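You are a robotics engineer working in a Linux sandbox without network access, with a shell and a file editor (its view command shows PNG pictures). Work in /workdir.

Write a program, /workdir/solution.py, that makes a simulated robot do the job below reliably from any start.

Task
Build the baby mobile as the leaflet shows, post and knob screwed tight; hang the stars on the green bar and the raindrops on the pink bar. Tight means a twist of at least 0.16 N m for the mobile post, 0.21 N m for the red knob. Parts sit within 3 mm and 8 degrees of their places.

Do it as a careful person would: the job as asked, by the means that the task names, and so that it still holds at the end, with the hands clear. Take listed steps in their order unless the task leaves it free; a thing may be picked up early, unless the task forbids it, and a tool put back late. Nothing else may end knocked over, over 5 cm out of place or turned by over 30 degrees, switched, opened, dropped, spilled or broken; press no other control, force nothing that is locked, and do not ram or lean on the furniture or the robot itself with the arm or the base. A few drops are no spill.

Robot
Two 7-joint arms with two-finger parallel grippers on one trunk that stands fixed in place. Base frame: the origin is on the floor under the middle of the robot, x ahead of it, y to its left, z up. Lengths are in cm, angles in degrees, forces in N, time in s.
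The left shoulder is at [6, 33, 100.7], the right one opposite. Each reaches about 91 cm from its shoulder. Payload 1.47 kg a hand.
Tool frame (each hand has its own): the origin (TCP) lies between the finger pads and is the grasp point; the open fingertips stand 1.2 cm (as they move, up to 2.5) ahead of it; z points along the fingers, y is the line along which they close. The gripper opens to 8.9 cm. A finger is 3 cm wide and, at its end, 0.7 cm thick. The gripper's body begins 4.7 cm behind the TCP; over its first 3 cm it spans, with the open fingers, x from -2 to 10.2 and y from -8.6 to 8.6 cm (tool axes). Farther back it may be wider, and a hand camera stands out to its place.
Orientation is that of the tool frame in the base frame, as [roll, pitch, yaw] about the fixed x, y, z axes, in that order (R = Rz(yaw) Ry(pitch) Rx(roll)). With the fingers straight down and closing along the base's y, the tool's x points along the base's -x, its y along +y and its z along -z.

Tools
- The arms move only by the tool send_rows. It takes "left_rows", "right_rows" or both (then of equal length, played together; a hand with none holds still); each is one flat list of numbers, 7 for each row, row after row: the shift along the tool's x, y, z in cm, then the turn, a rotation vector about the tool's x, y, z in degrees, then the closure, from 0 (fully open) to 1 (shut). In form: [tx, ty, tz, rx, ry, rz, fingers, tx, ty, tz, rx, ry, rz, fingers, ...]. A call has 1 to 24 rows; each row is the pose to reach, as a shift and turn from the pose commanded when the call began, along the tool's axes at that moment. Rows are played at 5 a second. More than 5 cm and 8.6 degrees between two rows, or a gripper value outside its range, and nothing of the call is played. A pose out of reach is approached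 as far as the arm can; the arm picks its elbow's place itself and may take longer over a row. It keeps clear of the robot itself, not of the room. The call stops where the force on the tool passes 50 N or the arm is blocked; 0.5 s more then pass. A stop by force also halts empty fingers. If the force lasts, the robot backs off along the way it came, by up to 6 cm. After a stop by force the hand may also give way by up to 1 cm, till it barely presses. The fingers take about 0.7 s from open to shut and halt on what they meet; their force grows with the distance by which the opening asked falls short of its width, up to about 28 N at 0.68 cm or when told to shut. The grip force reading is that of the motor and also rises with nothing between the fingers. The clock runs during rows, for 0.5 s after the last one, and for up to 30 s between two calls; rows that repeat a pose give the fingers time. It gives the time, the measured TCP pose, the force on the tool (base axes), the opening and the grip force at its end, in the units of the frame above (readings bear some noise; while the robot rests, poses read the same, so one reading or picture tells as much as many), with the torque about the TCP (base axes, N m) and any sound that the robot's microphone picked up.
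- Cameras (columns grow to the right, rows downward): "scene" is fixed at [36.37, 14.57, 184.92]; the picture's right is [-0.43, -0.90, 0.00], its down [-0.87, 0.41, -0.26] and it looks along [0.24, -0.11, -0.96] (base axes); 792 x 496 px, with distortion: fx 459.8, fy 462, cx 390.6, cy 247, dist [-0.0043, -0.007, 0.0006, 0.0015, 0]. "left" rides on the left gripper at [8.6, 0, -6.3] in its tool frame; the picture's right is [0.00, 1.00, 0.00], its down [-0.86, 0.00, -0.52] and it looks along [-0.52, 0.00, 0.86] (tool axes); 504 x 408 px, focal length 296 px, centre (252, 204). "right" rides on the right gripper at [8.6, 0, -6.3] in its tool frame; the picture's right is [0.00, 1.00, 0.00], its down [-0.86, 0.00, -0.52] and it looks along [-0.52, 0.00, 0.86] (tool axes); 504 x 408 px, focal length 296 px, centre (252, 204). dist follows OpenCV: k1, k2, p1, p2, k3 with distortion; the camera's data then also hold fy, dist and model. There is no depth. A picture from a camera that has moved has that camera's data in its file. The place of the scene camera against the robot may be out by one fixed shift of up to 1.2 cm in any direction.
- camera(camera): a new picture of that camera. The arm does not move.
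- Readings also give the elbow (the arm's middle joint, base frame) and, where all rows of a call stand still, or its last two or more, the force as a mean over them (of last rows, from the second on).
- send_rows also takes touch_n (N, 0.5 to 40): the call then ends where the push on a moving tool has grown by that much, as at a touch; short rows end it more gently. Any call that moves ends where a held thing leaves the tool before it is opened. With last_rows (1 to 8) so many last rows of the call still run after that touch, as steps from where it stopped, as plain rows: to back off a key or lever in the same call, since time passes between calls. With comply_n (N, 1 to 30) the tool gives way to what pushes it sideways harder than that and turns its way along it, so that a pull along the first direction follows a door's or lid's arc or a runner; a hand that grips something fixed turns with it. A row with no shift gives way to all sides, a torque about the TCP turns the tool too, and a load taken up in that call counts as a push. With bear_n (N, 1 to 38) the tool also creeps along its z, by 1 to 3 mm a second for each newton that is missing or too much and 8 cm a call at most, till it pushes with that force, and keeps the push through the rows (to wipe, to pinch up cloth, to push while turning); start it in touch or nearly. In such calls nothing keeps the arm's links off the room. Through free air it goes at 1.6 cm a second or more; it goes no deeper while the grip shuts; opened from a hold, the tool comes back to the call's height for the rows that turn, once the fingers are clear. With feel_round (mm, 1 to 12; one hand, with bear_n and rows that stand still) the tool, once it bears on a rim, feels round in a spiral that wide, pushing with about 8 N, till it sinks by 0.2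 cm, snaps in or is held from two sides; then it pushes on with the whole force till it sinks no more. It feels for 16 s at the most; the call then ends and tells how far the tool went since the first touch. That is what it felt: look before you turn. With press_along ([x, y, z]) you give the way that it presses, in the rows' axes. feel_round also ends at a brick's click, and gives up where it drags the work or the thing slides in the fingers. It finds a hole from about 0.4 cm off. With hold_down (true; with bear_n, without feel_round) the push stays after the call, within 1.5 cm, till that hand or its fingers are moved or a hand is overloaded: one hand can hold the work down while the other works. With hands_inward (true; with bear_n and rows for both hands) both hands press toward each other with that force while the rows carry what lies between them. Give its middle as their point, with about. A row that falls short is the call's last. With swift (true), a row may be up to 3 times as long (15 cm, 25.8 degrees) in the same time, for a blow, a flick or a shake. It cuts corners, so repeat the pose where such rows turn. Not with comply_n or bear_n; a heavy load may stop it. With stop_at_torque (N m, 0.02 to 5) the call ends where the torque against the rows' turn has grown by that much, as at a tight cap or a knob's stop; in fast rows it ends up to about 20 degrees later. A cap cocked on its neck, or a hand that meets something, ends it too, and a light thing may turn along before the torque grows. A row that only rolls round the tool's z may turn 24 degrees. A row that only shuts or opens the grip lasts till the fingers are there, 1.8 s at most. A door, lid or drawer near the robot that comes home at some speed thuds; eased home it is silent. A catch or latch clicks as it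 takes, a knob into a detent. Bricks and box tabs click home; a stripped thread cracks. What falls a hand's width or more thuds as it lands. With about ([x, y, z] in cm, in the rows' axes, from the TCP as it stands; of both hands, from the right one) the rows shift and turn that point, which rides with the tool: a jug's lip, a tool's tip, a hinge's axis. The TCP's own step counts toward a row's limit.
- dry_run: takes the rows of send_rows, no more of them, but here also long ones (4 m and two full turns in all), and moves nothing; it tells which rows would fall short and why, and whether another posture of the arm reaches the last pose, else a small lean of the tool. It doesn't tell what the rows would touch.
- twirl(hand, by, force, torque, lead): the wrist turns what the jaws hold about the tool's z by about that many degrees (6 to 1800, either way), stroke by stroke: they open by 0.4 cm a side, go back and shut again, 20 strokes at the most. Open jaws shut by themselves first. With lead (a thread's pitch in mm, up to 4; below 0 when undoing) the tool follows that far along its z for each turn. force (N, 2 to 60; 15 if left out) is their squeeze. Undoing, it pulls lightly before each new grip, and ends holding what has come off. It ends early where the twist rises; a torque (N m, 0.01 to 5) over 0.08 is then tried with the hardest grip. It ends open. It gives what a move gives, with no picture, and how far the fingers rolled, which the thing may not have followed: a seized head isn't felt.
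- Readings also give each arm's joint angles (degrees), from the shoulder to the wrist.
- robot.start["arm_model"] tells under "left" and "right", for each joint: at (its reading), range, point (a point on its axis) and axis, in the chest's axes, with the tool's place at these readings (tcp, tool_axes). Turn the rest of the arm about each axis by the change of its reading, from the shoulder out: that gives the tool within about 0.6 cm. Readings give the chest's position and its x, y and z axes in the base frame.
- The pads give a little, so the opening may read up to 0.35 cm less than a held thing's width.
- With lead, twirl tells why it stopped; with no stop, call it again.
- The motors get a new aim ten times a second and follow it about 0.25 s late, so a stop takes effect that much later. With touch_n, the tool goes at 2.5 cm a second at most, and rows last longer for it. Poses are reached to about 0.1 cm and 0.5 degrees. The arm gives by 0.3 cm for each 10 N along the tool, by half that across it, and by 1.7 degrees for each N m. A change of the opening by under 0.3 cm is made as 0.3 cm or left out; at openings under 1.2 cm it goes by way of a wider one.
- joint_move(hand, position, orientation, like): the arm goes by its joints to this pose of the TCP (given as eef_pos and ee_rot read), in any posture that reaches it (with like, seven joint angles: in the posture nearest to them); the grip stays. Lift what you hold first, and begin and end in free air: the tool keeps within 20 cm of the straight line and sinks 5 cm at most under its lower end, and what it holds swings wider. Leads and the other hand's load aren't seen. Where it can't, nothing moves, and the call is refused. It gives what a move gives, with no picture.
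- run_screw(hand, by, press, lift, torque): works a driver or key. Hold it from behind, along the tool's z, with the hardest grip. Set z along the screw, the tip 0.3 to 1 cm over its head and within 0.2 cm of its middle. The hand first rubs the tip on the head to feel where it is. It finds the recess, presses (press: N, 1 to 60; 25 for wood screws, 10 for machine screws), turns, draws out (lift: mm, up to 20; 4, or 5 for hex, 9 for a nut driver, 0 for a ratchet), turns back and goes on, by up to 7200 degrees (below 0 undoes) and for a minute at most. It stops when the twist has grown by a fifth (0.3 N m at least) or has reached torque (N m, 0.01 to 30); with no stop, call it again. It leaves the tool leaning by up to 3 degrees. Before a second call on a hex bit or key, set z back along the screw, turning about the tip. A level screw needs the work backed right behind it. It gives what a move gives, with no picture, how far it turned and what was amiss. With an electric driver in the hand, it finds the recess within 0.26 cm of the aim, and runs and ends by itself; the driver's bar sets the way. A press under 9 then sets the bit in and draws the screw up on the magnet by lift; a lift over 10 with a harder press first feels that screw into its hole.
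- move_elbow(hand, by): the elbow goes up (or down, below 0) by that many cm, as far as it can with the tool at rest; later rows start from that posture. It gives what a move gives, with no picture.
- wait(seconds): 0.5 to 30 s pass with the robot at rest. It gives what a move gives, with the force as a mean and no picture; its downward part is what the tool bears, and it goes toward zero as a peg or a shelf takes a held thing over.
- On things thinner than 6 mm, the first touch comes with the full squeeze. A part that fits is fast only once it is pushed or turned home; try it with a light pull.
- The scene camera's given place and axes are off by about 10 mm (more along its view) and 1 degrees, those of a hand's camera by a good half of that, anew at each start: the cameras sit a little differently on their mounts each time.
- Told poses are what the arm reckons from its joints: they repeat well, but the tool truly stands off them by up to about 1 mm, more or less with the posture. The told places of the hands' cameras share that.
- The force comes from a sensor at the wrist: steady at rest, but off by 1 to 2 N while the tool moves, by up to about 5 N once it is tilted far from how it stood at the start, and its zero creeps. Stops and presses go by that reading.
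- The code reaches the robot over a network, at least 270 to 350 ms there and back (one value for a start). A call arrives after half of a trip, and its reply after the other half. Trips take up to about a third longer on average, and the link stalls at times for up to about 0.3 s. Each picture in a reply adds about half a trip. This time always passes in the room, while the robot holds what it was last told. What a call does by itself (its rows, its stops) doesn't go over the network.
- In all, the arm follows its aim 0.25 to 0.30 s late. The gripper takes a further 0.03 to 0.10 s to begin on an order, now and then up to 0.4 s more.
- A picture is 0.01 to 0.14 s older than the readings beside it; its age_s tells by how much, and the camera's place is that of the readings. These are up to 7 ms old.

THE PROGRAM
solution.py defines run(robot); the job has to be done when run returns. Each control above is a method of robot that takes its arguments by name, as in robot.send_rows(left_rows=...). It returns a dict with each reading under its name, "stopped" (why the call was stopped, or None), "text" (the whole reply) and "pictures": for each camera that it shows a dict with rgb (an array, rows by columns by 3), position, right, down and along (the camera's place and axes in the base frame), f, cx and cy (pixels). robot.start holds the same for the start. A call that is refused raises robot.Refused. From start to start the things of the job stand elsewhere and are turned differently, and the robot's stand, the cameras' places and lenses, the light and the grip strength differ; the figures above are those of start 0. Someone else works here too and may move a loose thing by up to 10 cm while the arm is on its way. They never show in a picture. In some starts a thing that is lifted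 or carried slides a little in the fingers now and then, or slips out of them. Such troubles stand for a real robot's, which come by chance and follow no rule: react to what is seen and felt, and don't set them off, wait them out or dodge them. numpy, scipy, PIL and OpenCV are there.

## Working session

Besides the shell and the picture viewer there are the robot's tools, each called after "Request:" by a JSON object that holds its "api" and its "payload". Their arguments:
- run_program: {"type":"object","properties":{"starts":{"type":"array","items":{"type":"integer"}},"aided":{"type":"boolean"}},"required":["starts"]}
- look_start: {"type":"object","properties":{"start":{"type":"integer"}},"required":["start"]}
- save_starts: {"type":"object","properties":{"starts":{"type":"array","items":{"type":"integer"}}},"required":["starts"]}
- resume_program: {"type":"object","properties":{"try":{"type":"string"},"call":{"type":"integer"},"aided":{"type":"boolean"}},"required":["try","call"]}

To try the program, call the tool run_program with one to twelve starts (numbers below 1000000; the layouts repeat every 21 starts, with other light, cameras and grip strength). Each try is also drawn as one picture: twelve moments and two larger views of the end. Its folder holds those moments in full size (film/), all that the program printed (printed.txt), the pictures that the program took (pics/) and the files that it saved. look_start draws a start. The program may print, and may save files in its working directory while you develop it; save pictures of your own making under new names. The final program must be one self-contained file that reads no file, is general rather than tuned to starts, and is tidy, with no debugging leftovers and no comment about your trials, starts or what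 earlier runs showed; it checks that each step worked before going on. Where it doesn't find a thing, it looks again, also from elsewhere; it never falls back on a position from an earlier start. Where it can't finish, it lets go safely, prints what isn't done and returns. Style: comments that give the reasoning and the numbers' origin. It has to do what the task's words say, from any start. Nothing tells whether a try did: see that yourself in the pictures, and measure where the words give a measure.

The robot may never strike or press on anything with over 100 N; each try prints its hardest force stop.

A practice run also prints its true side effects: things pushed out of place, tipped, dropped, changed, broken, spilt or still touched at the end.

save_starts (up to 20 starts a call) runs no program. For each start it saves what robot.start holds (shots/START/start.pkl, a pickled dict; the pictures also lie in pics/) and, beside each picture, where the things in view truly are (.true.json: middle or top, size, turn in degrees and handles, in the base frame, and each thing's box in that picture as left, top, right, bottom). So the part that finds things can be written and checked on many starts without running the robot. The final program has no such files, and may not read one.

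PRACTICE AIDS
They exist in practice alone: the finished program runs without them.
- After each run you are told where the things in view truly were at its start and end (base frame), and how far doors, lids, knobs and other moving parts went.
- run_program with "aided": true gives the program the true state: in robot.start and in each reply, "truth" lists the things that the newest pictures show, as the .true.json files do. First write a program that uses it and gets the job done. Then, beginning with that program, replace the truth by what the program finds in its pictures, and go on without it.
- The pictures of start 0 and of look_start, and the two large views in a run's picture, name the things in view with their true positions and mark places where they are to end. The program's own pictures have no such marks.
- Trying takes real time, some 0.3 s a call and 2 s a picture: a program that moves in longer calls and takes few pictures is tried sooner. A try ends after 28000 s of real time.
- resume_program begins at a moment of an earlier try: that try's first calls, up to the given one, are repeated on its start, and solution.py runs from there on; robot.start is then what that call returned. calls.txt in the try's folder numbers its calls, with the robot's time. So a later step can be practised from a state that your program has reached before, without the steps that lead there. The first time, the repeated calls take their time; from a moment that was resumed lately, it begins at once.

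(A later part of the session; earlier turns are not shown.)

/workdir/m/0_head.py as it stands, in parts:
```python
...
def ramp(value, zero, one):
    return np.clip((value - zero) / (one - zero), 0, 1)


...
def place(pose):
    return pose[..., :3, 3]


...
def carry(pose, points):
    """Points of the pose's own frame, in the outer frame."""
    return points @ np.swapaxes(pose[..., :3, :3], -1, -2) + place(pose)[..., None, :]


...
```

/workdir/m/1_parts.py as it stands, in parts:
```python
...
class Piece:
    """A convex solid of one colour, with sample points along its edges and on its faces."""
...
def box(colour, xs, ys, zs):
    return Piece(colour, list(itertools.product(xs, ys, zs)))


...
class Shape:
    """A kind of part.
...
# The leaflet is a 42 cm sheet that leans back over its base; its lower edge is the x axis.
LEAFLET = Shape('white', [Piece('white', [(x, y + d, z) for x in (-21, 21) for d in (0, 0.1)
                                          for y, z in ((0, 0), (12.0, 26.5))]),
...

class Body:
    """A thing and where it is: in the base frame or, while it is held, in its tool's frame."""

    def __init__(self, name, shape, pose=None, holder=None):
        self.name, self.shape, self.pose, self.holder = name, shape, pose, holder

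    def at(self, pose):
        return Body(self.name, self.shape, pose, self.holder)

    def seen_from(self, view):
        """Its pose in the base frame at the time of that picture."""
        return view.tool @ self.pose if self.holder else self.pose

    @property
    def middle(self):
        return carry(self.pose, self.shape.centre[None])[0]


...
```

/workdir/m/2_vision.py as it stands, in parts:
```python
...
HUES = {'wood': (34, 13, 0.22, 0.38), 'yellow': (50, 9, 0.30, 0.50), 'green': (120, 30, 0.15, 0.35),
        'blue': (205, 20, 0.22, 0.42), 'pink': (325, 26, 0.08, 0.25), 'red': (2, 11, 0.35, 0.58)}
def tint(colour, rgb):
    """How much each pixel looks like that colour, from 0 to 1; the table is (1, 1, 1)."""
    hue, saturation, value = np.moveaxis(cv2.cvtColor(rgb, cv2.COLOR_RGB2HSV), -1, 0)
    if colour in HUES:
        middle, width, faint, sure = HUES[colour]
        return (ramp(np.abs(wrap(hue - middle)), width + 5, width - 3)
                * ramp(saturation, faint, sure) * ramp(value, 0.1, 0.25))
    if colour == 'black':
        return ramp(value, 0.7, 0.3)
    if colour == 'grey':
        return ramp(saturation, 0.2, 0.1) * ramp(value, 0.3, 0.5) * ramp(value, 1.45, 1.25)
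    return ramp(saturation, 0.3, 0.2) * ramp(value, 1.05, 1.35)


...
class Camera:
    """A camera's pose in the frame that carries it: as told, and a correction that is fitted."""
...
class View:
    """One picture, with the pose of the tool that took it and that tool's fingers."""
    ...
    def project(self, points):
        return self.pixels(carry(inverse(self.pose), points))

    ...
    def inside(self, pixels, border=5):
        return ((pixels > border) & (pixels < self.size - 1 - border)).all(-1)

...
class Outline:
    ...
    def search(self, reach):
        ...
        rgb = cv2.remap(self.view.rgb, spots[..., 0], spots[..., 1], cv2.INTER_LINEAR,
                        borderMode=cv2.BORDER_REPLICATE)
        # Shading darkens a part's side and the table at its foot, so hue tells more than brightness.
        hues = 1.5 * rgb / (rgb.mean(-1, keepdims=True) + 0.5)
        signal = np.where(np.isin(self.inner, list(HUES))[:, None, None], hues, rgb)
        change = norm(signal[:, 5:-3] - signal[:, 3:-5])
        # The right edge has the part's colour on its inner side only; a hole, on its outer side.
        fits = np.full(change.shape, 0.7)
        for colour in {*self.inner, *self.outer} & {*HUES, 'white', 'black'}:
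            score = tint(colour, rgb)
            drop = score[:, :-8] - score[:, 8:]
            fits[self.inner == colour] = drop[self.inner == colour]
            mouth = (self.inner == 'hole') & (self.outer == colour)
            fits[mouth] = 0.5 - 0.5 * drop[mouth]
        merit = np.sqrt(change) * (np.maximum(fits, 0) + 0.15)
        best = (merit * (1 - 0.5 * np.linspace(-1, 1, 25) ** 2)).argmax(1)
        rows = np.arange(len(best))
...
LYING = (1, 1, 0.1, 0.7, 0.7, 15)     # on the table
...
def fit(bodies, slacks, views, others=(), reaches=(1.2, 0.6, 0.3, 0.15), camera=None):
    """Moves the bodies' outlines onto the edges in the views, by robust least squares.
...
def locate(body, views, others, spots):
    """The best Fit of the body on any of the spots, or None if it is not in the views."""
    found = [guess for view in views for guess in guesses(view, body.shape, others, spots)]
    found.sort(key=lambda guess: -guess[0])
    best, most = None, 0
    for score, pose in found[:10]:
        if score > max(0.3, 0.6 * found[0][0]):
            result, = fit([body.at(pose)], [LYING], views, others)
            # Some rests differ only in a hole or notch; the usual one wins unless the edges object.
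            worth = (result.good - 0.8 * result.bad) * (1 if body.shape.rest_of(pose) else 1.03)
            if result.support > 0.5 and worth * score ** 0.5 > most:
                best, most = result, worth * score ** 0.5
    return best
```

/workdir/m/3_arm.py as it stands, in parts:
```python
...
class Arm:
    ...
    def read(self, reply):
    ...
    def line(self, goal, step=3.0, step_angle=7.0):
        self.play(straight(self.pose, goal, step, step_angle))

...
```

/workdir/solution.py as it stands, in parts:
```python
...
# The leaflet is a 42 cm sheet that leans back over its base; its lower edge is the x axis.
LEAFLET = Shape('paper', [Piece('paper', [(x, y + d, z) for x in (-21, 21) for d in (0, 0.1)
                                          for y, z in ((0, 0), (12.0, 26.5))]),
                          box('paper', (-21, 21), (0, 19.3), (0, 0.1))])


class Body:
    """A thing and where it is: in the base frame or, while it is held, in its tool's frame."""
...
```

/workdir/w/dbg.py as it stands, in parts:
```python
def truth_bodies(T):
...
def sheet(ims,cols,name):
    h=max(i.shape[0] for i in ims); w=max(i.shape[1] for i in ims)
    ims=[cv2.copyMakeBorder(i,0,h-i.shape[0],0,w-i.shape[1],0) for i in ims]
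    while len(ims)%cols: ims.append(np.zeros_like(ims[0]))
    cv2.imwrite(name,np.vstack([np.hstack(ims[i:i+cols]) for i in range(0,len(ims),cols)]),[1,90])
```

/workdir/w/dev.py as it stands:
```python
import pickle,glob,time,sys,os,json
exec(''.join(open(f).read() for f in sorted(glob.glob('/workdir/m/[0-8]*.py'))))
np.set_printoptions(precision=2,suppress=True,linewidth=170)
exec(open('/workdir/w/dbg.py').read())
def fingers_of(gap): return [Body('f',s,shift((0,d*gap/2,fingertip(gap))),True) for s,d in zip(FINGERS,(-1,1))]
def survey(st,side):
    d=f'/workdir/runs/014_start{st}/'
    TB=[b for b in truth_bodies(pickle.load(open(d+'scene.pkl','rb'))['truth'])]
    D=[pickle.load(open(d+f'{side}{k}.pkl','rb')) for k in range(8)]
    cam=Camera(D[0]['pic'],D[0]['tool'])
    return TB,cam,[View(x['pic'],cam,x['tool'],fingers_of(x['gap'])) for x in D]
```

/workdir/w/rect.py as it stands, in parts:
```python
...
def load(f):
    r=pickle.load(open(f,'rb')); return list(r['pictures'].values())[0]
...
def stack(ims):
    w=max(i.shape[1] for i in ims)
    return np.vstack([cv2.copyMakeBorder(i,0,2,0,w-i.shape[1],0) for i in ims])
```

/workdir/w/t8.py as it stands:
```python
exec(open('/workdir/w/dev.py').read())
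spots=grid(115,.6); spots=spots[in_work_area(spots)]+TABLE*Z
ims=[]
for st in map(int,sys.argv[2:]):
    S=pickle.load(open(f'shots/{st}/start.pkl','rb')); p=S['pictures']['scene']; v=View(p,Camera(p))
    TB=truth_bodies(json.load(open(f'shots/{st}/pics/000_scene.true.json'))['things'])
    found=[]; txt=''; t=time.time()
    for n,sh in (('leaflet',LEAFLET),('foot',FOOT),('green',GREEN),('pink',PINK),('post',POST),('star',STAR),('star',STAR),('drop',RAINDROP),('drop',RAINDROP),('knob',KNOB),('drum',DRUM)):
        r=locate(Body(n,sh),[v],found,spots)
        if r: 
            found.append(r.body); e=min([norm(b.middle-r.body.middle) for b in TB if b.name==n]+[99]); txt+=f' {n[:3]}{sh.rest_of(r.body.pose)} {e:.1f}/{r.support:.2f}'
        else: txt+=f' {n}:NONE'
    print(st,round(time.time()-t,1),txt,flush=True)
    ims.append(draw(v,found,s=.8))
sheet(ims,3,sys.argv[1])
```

View /workdir/w/a.jpg

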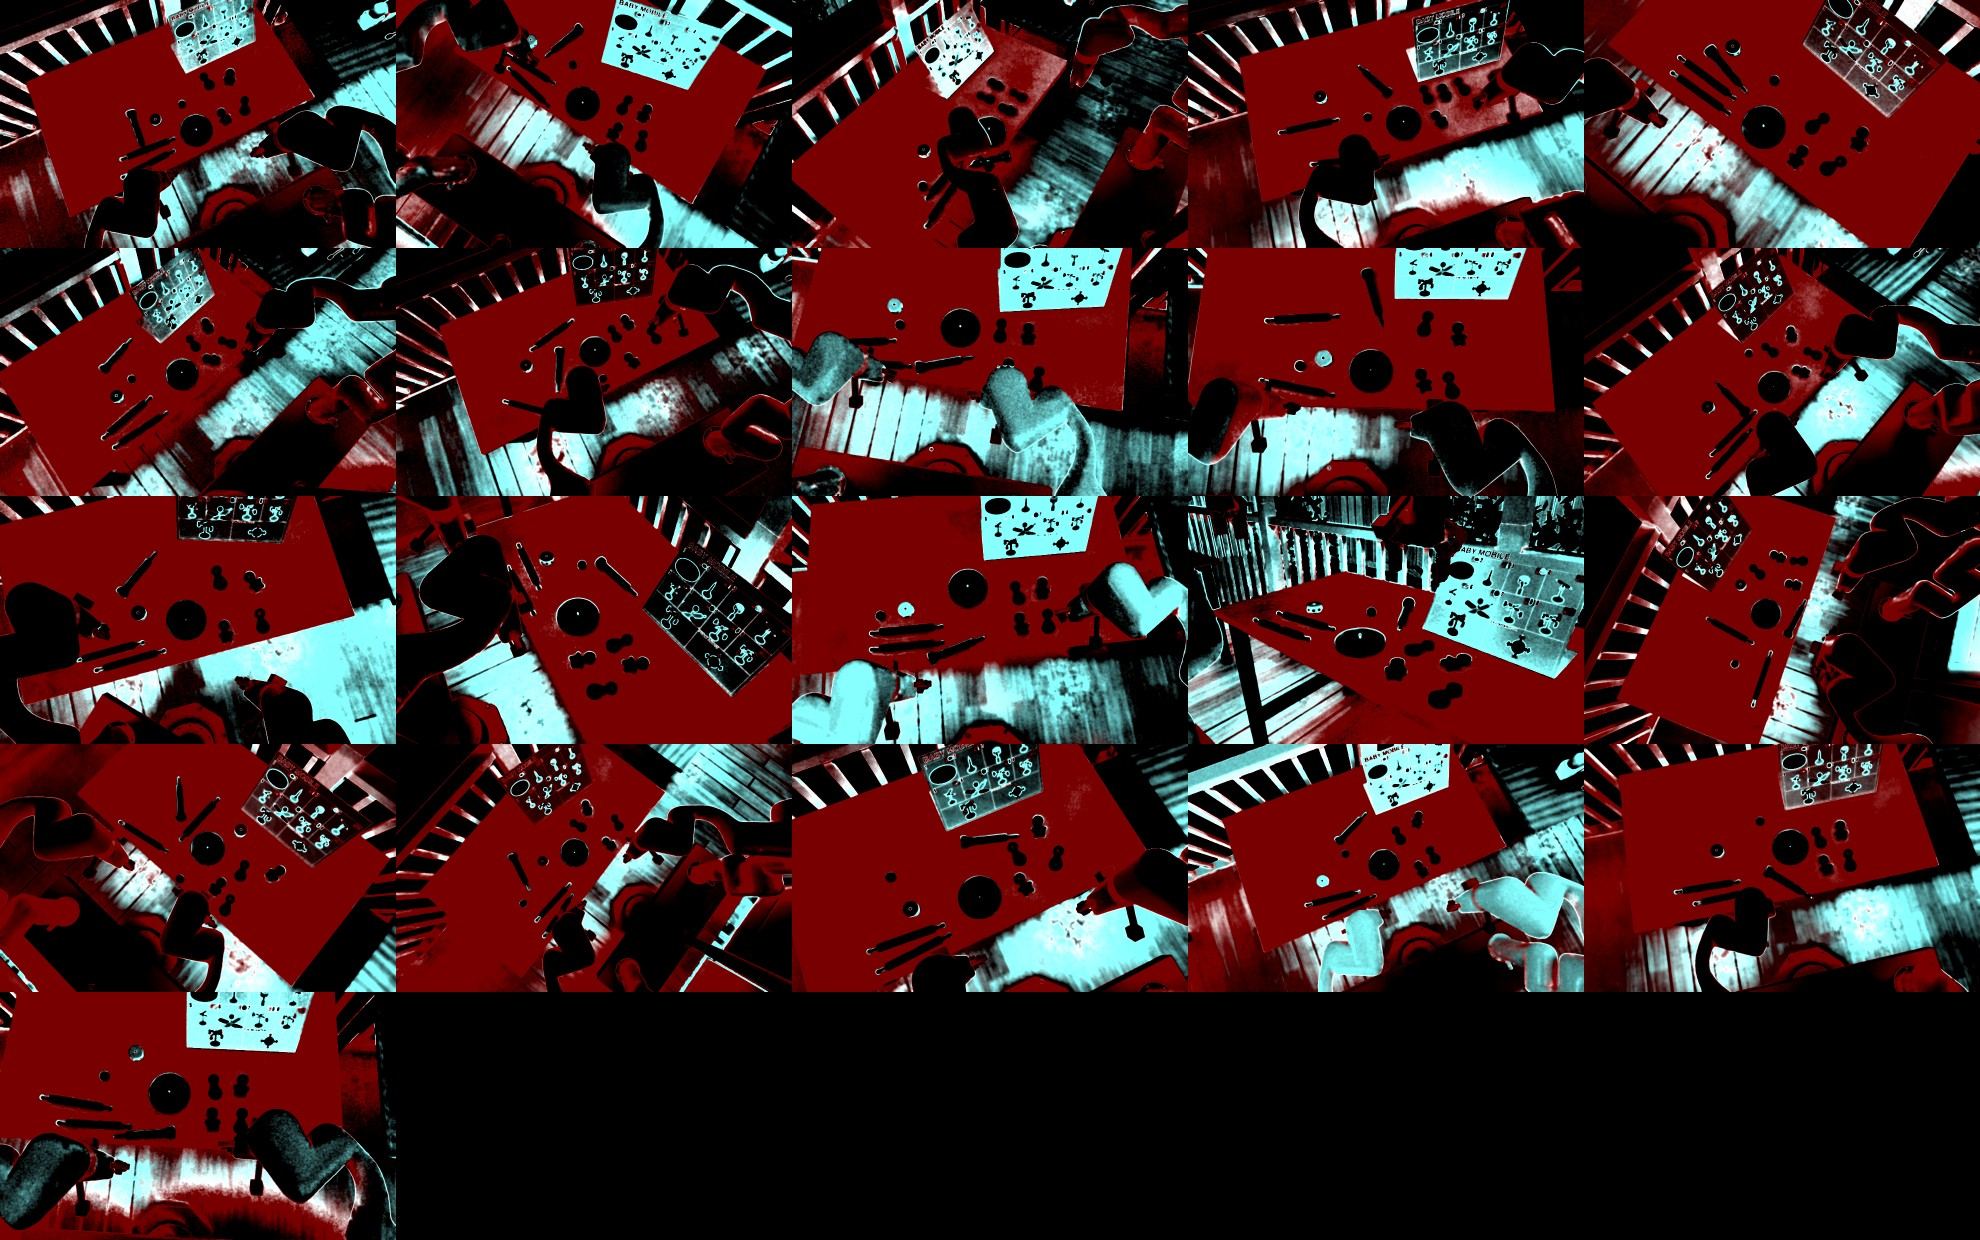

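```bash
cd /workdir; cat > w/t9.py <<'E'
exec(open('/workdir/w/dev.py').read())
M={(a,b):m for a,b,m,_ in pickle.load(open('w/fits.pkl','rb'))}
ims=[]
def wire(v,b):
    im=np.clip(v.rgb*128,0,255).astype(np.uint8)[:,:,::-1].copy()
    for p in b.shape.pieces:
        px=v.project(carry(b.pose,p.edges[:,:3]))
        for q in px[v.inside(px)]: cv2.circle(im,tuple(q.round().astype(int).tolist()),1,(255,0,255),-1)
    return im
for st in (0,3,13,41):
    TB,cam,V=survey(st,'right'); cam.error=M[st,'right']
    T=[t for k in range(8) for t in pickle.load(open(f'runs/014_start{st}/right{k}.pkl','rb'))['truth'] if 'leaf' in t['name']]
    b=truth_bodies(T)[0]
    n=[v.inside(v.project(carry(b.pose,b.shape.skin))).sum() for v in V]
    ims+=[wire(V[k],b) for k in np.argsort(n)[-2:]]
    p=pickle.load(open(f'runs/014_start{st}/scene.pkl','rb'))['pic']; c=Camera(p); v=View(p,c)
    B=[x for x in TB if x.name!='leaflet']; fit(B,[FIXED]*len(B),[v],reaches=(4,3,2,1.2,.6,.3),camera=c)
    im=wire(v,b); m=v.project(b.middle[None])[0].astype(int); x0=np.clip(m[0]-168,0,792-336); y0=np.clip(m[1]-136,0,496-272)
    ims.append(cv2.resize(im[y0:y0+272,x0:x0+336],None,fx=1.5,fy=1.5))
sheet(ims,3,'w/a.jpg')
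E
python w/t9.py
```

```text
(no output)
```

View /workdir/w/a.jpg

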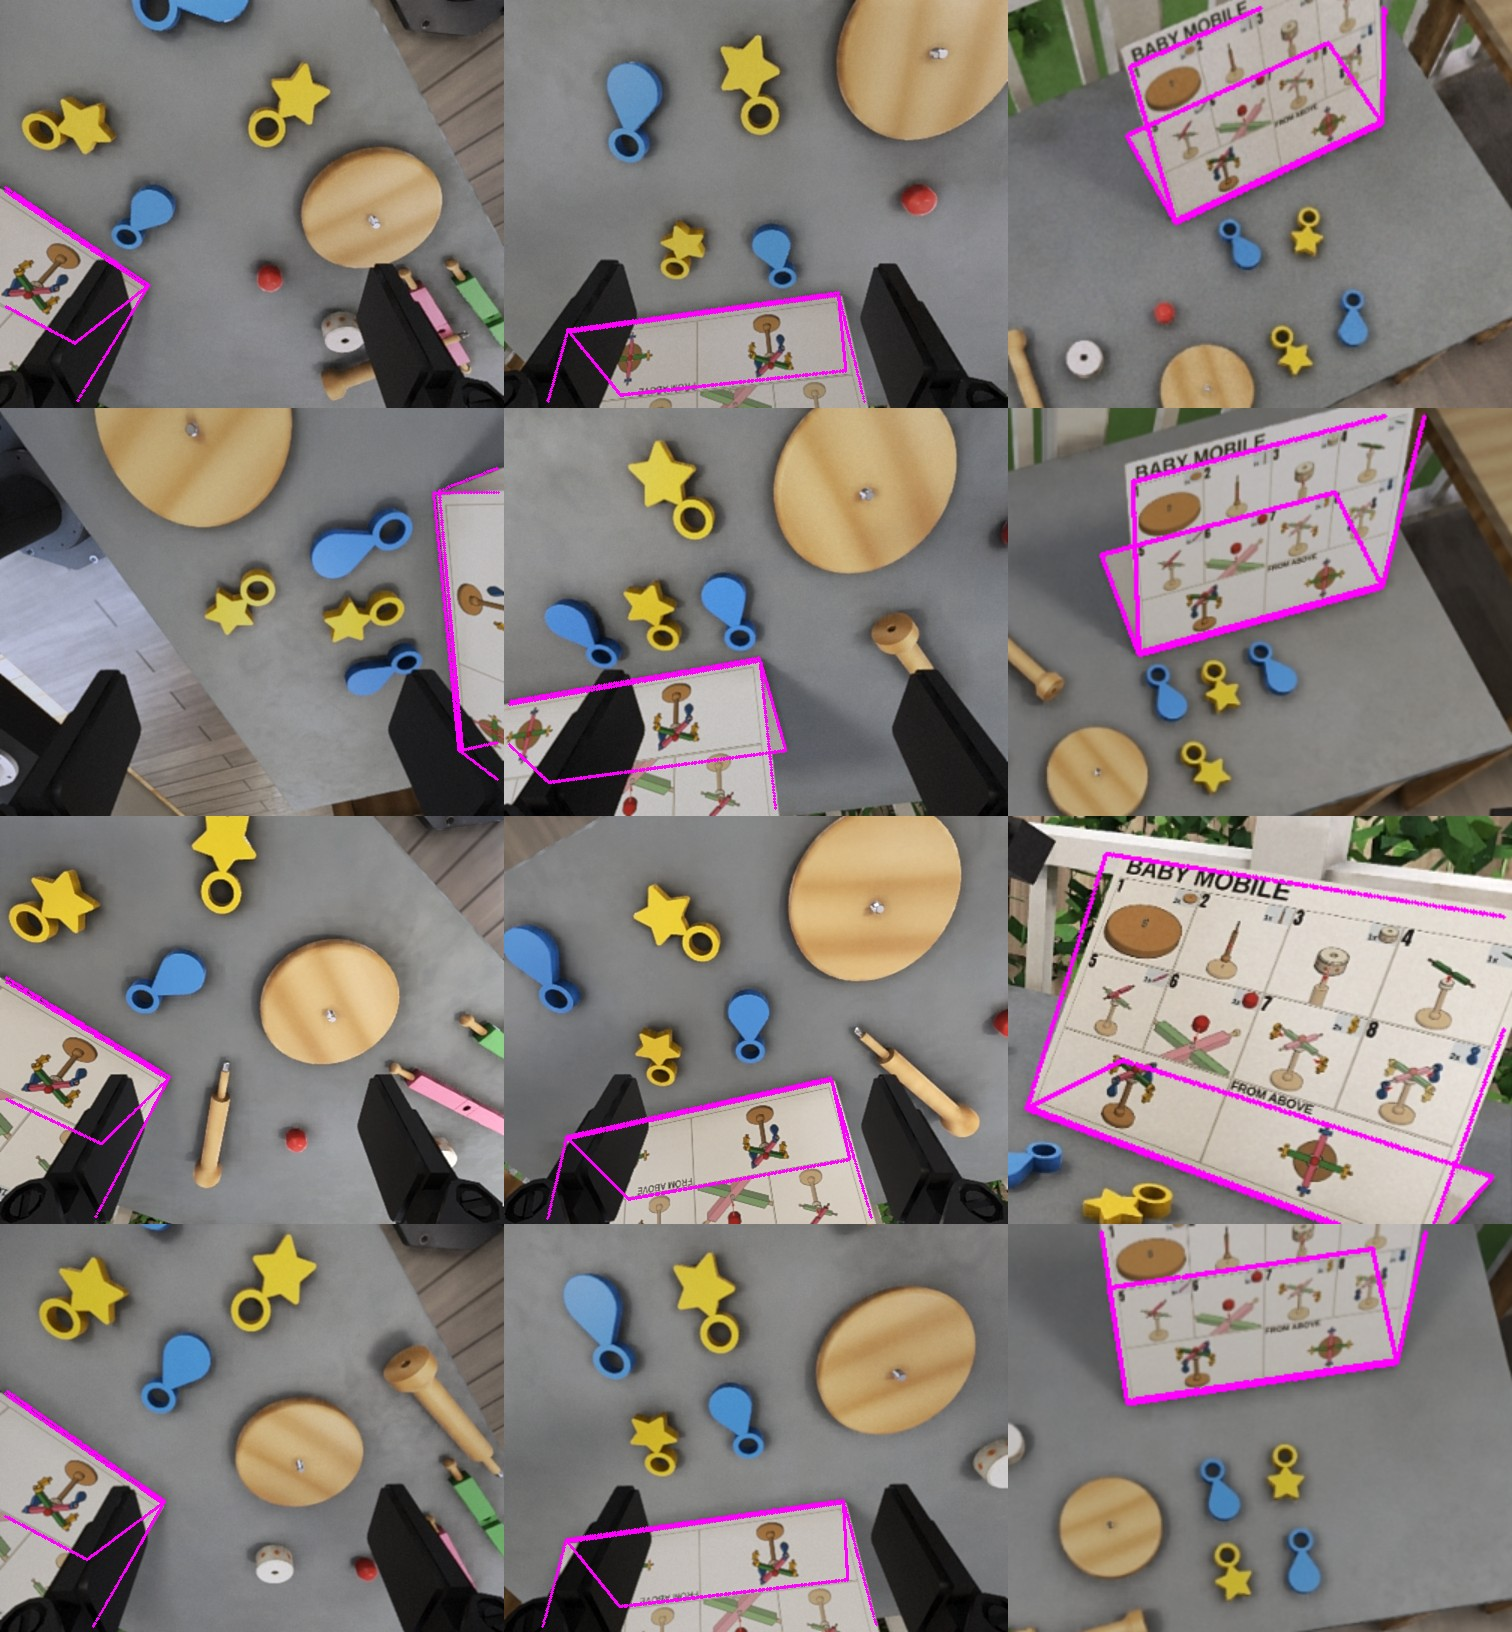

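```bash
cd /workdir; python - <<'E'
s=open('m/1_parts.py').read()
a=s.index("LEAFLET = Shape");b=s.index("class Body")
s=s[:a]+'''LEAFLET = Shape('paper', [Piece('paper', [(x, y + d, z) for x in (-21, 21) for d in (0, 0.1)
                                          for y, z in ((0, 0.3), (15.2, 26.5))]),
                          box('mask', (-21, 21), (0.8, 19.3), (0, 0.1))])


'''+s[b:]
open('m/1_parts.py','w').write(s)
s=open('m/2_vision.py').read()
s=s.replace('''    return ramp(saturation, 0.3, 0.2) * ramp(value, 1.05, 1.35)
''','''    # Upright paper catches less light than the white drum's top.
    return ramp(saturation, 0.3, 0.2) * ramp(value, 1.03, 1.2 if colour == 'paper' else 1.4)
''')
s=s.replace("{*HUES, 'white', 'black'}","{*HUES, 'white', 'paper', 'black'}")
s=s.replace('''            result, = fit([body.at(pose)], [LYING], views, others)
''','''            result, = fit([body.at(pose)], [LYING], views, others, reaches)
''').replace('''    best, most = None, 0
''','''    best, most = None, 0
    reaches = (max(1.2, body.shape.radius / 8), 1.0, 0.5, 0.15)
''')
open('m/2_vision.py','w').write(s)
E
sed -i 's/(.leaflet.,LEAFLET),.*:$/("leaflet",LEAFLET),):/' w/t8.py; export OMP_NUM_THREADS=1; python w/t8.py w/a.jpg 0 1 2 3 4 5 6 7 8 9 10 11 12 13 14 15 16 17 18 19 20 | tr '\n' ';'; python - <<'E'
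import cv2
im=cv2.imread('/workdir/w/a.jpg'); cv2.imwrite('/workdir/w/a.jpg',cv2.resize(im,None,fx=.65,fy=.65,interpolation=cv2.INTER_AREA))
E
```

```text
0 0.5  lea0 99.0/0.60;1 0.5  leaflet:NONE;2 0.4  leaflet:NONE;3 0.5  leaflet:NONE;4 0.4  leaflet:NONE;5 0.5  lea0 99.0/0.95;6 0.6  leaflet:NONE;7 0.5  leaflet:NONE;8 0.5  leaflet:NONE;9 0.5  leaflet:NONE;10 0.5  leaflet:NONE;11 0.8  leaflet:NONE;12 0.6  lea0 99.0/0.86;13 1.1  leaflet:NONE;14 0.4  leaflet:NONE;15 0.4  leaflet:NONE;16 0.5  leaflet:NONE;17 0.5  leaflet:NONE;18 0.5  leaflet:NONE;19 0.4  leaflet:NONE;20 0.5  leaflet:NONE;
```

View /workdir/w/a.jpg

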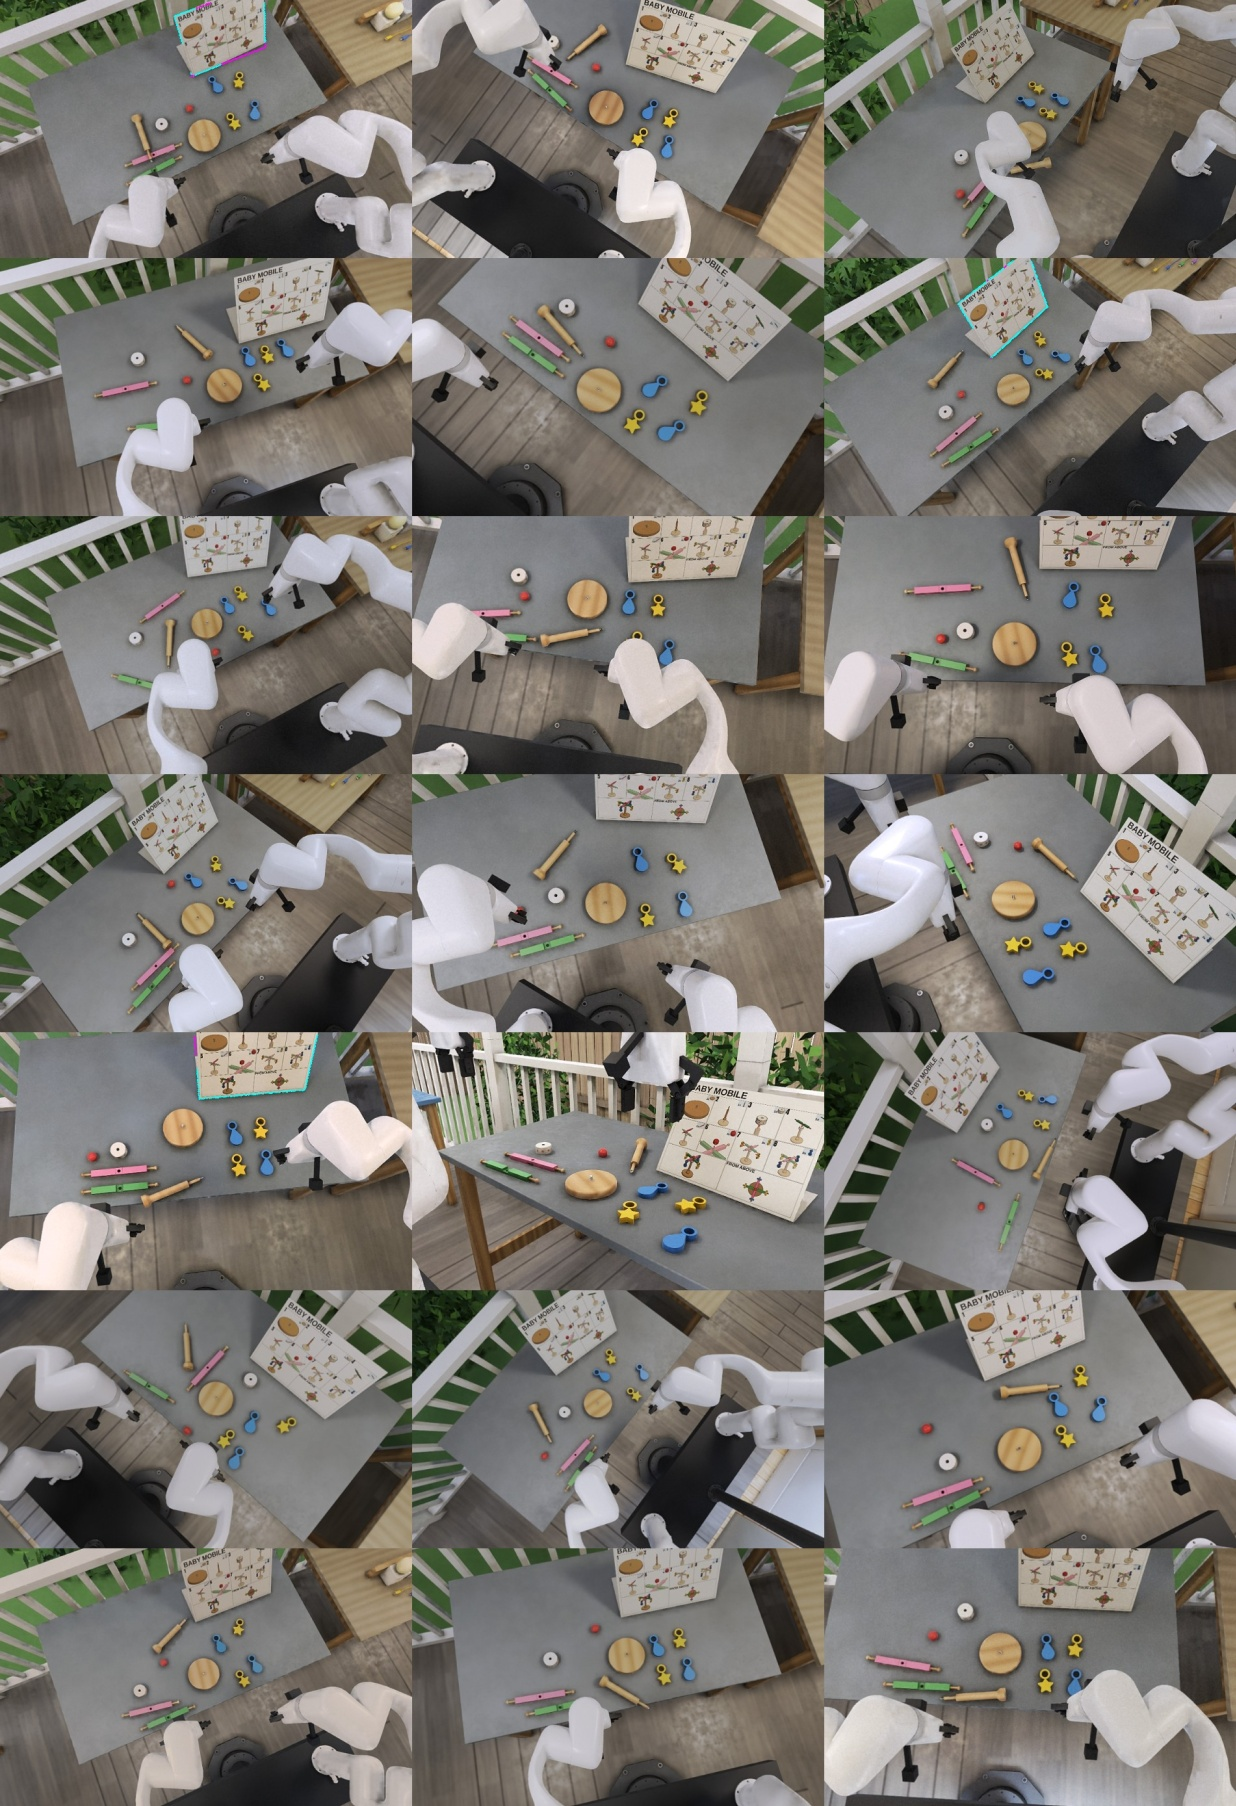

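```bash
cd /workdir; cat > w/t9.py <<'E'
exec(open('/workdir/w/dev.py').read())
st=13
TB,cam,V=survey(st,'right')
T=[t for k in range(8) for t in pickle.load(open(f'runs/014_start{st}/right{k}.pkl','rb'))['truth'] if 'leaf' in t['name']]
b=truth_bodies(T)[0]
p=pickle.load(open(f'runs/014_start{st}/scene.pkl','rb'))['pic']; c=Camera(p); v=View(p,c)
B=[x for x in TB if x.name!='leaflet']; fit(B,[FIXED]*len(B),[v],reaches=(4,3,2,1.2,.6,.3),camera=c)
r=fit([b],[LYING],[v])[0]; print(r.support,place(r.body.pose)-place(b.pose))
x,z=np.meshgrid(np.arange(-22,22,.05),np.arange(27.5,-1,-.05))
P=np.stack([x,(z-.3)*15.2/26.2,z],-1); px=v.project(carry(r.body.pose,P)).astype(np.float32)
im=np.clip(cv2.remap(v.rgb,px[...,0],px[...,1],cv2.INTER_CUBIC)*128,0,255).astype(np.uint8)[:,:,::-1].copy()
for gx in range(-20,21,5): cv2.line(im,(int((gx+22)*20),0),(int((gx+22)*20),600),(255,0,0),1); cv2.putText(im,str(gx),(int((gx+22)*20),12),0,.5,(255,0,0))
for gz in range(0,27,5): cv2.line(im,(0,int((27.5-gz)*20)),(900,int((27.5-gz)*20)),(255,0,0),1); cv2.putText(im,str(gz),(0,int((27.5-gz)*20)),0,.5,(255,0,0))
cv2.imwrite('w/a.jpg',im)
E
python w/t9.py
```

```text
0.7106966381218053 [ 0.31 -0.01 -0.02]
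```

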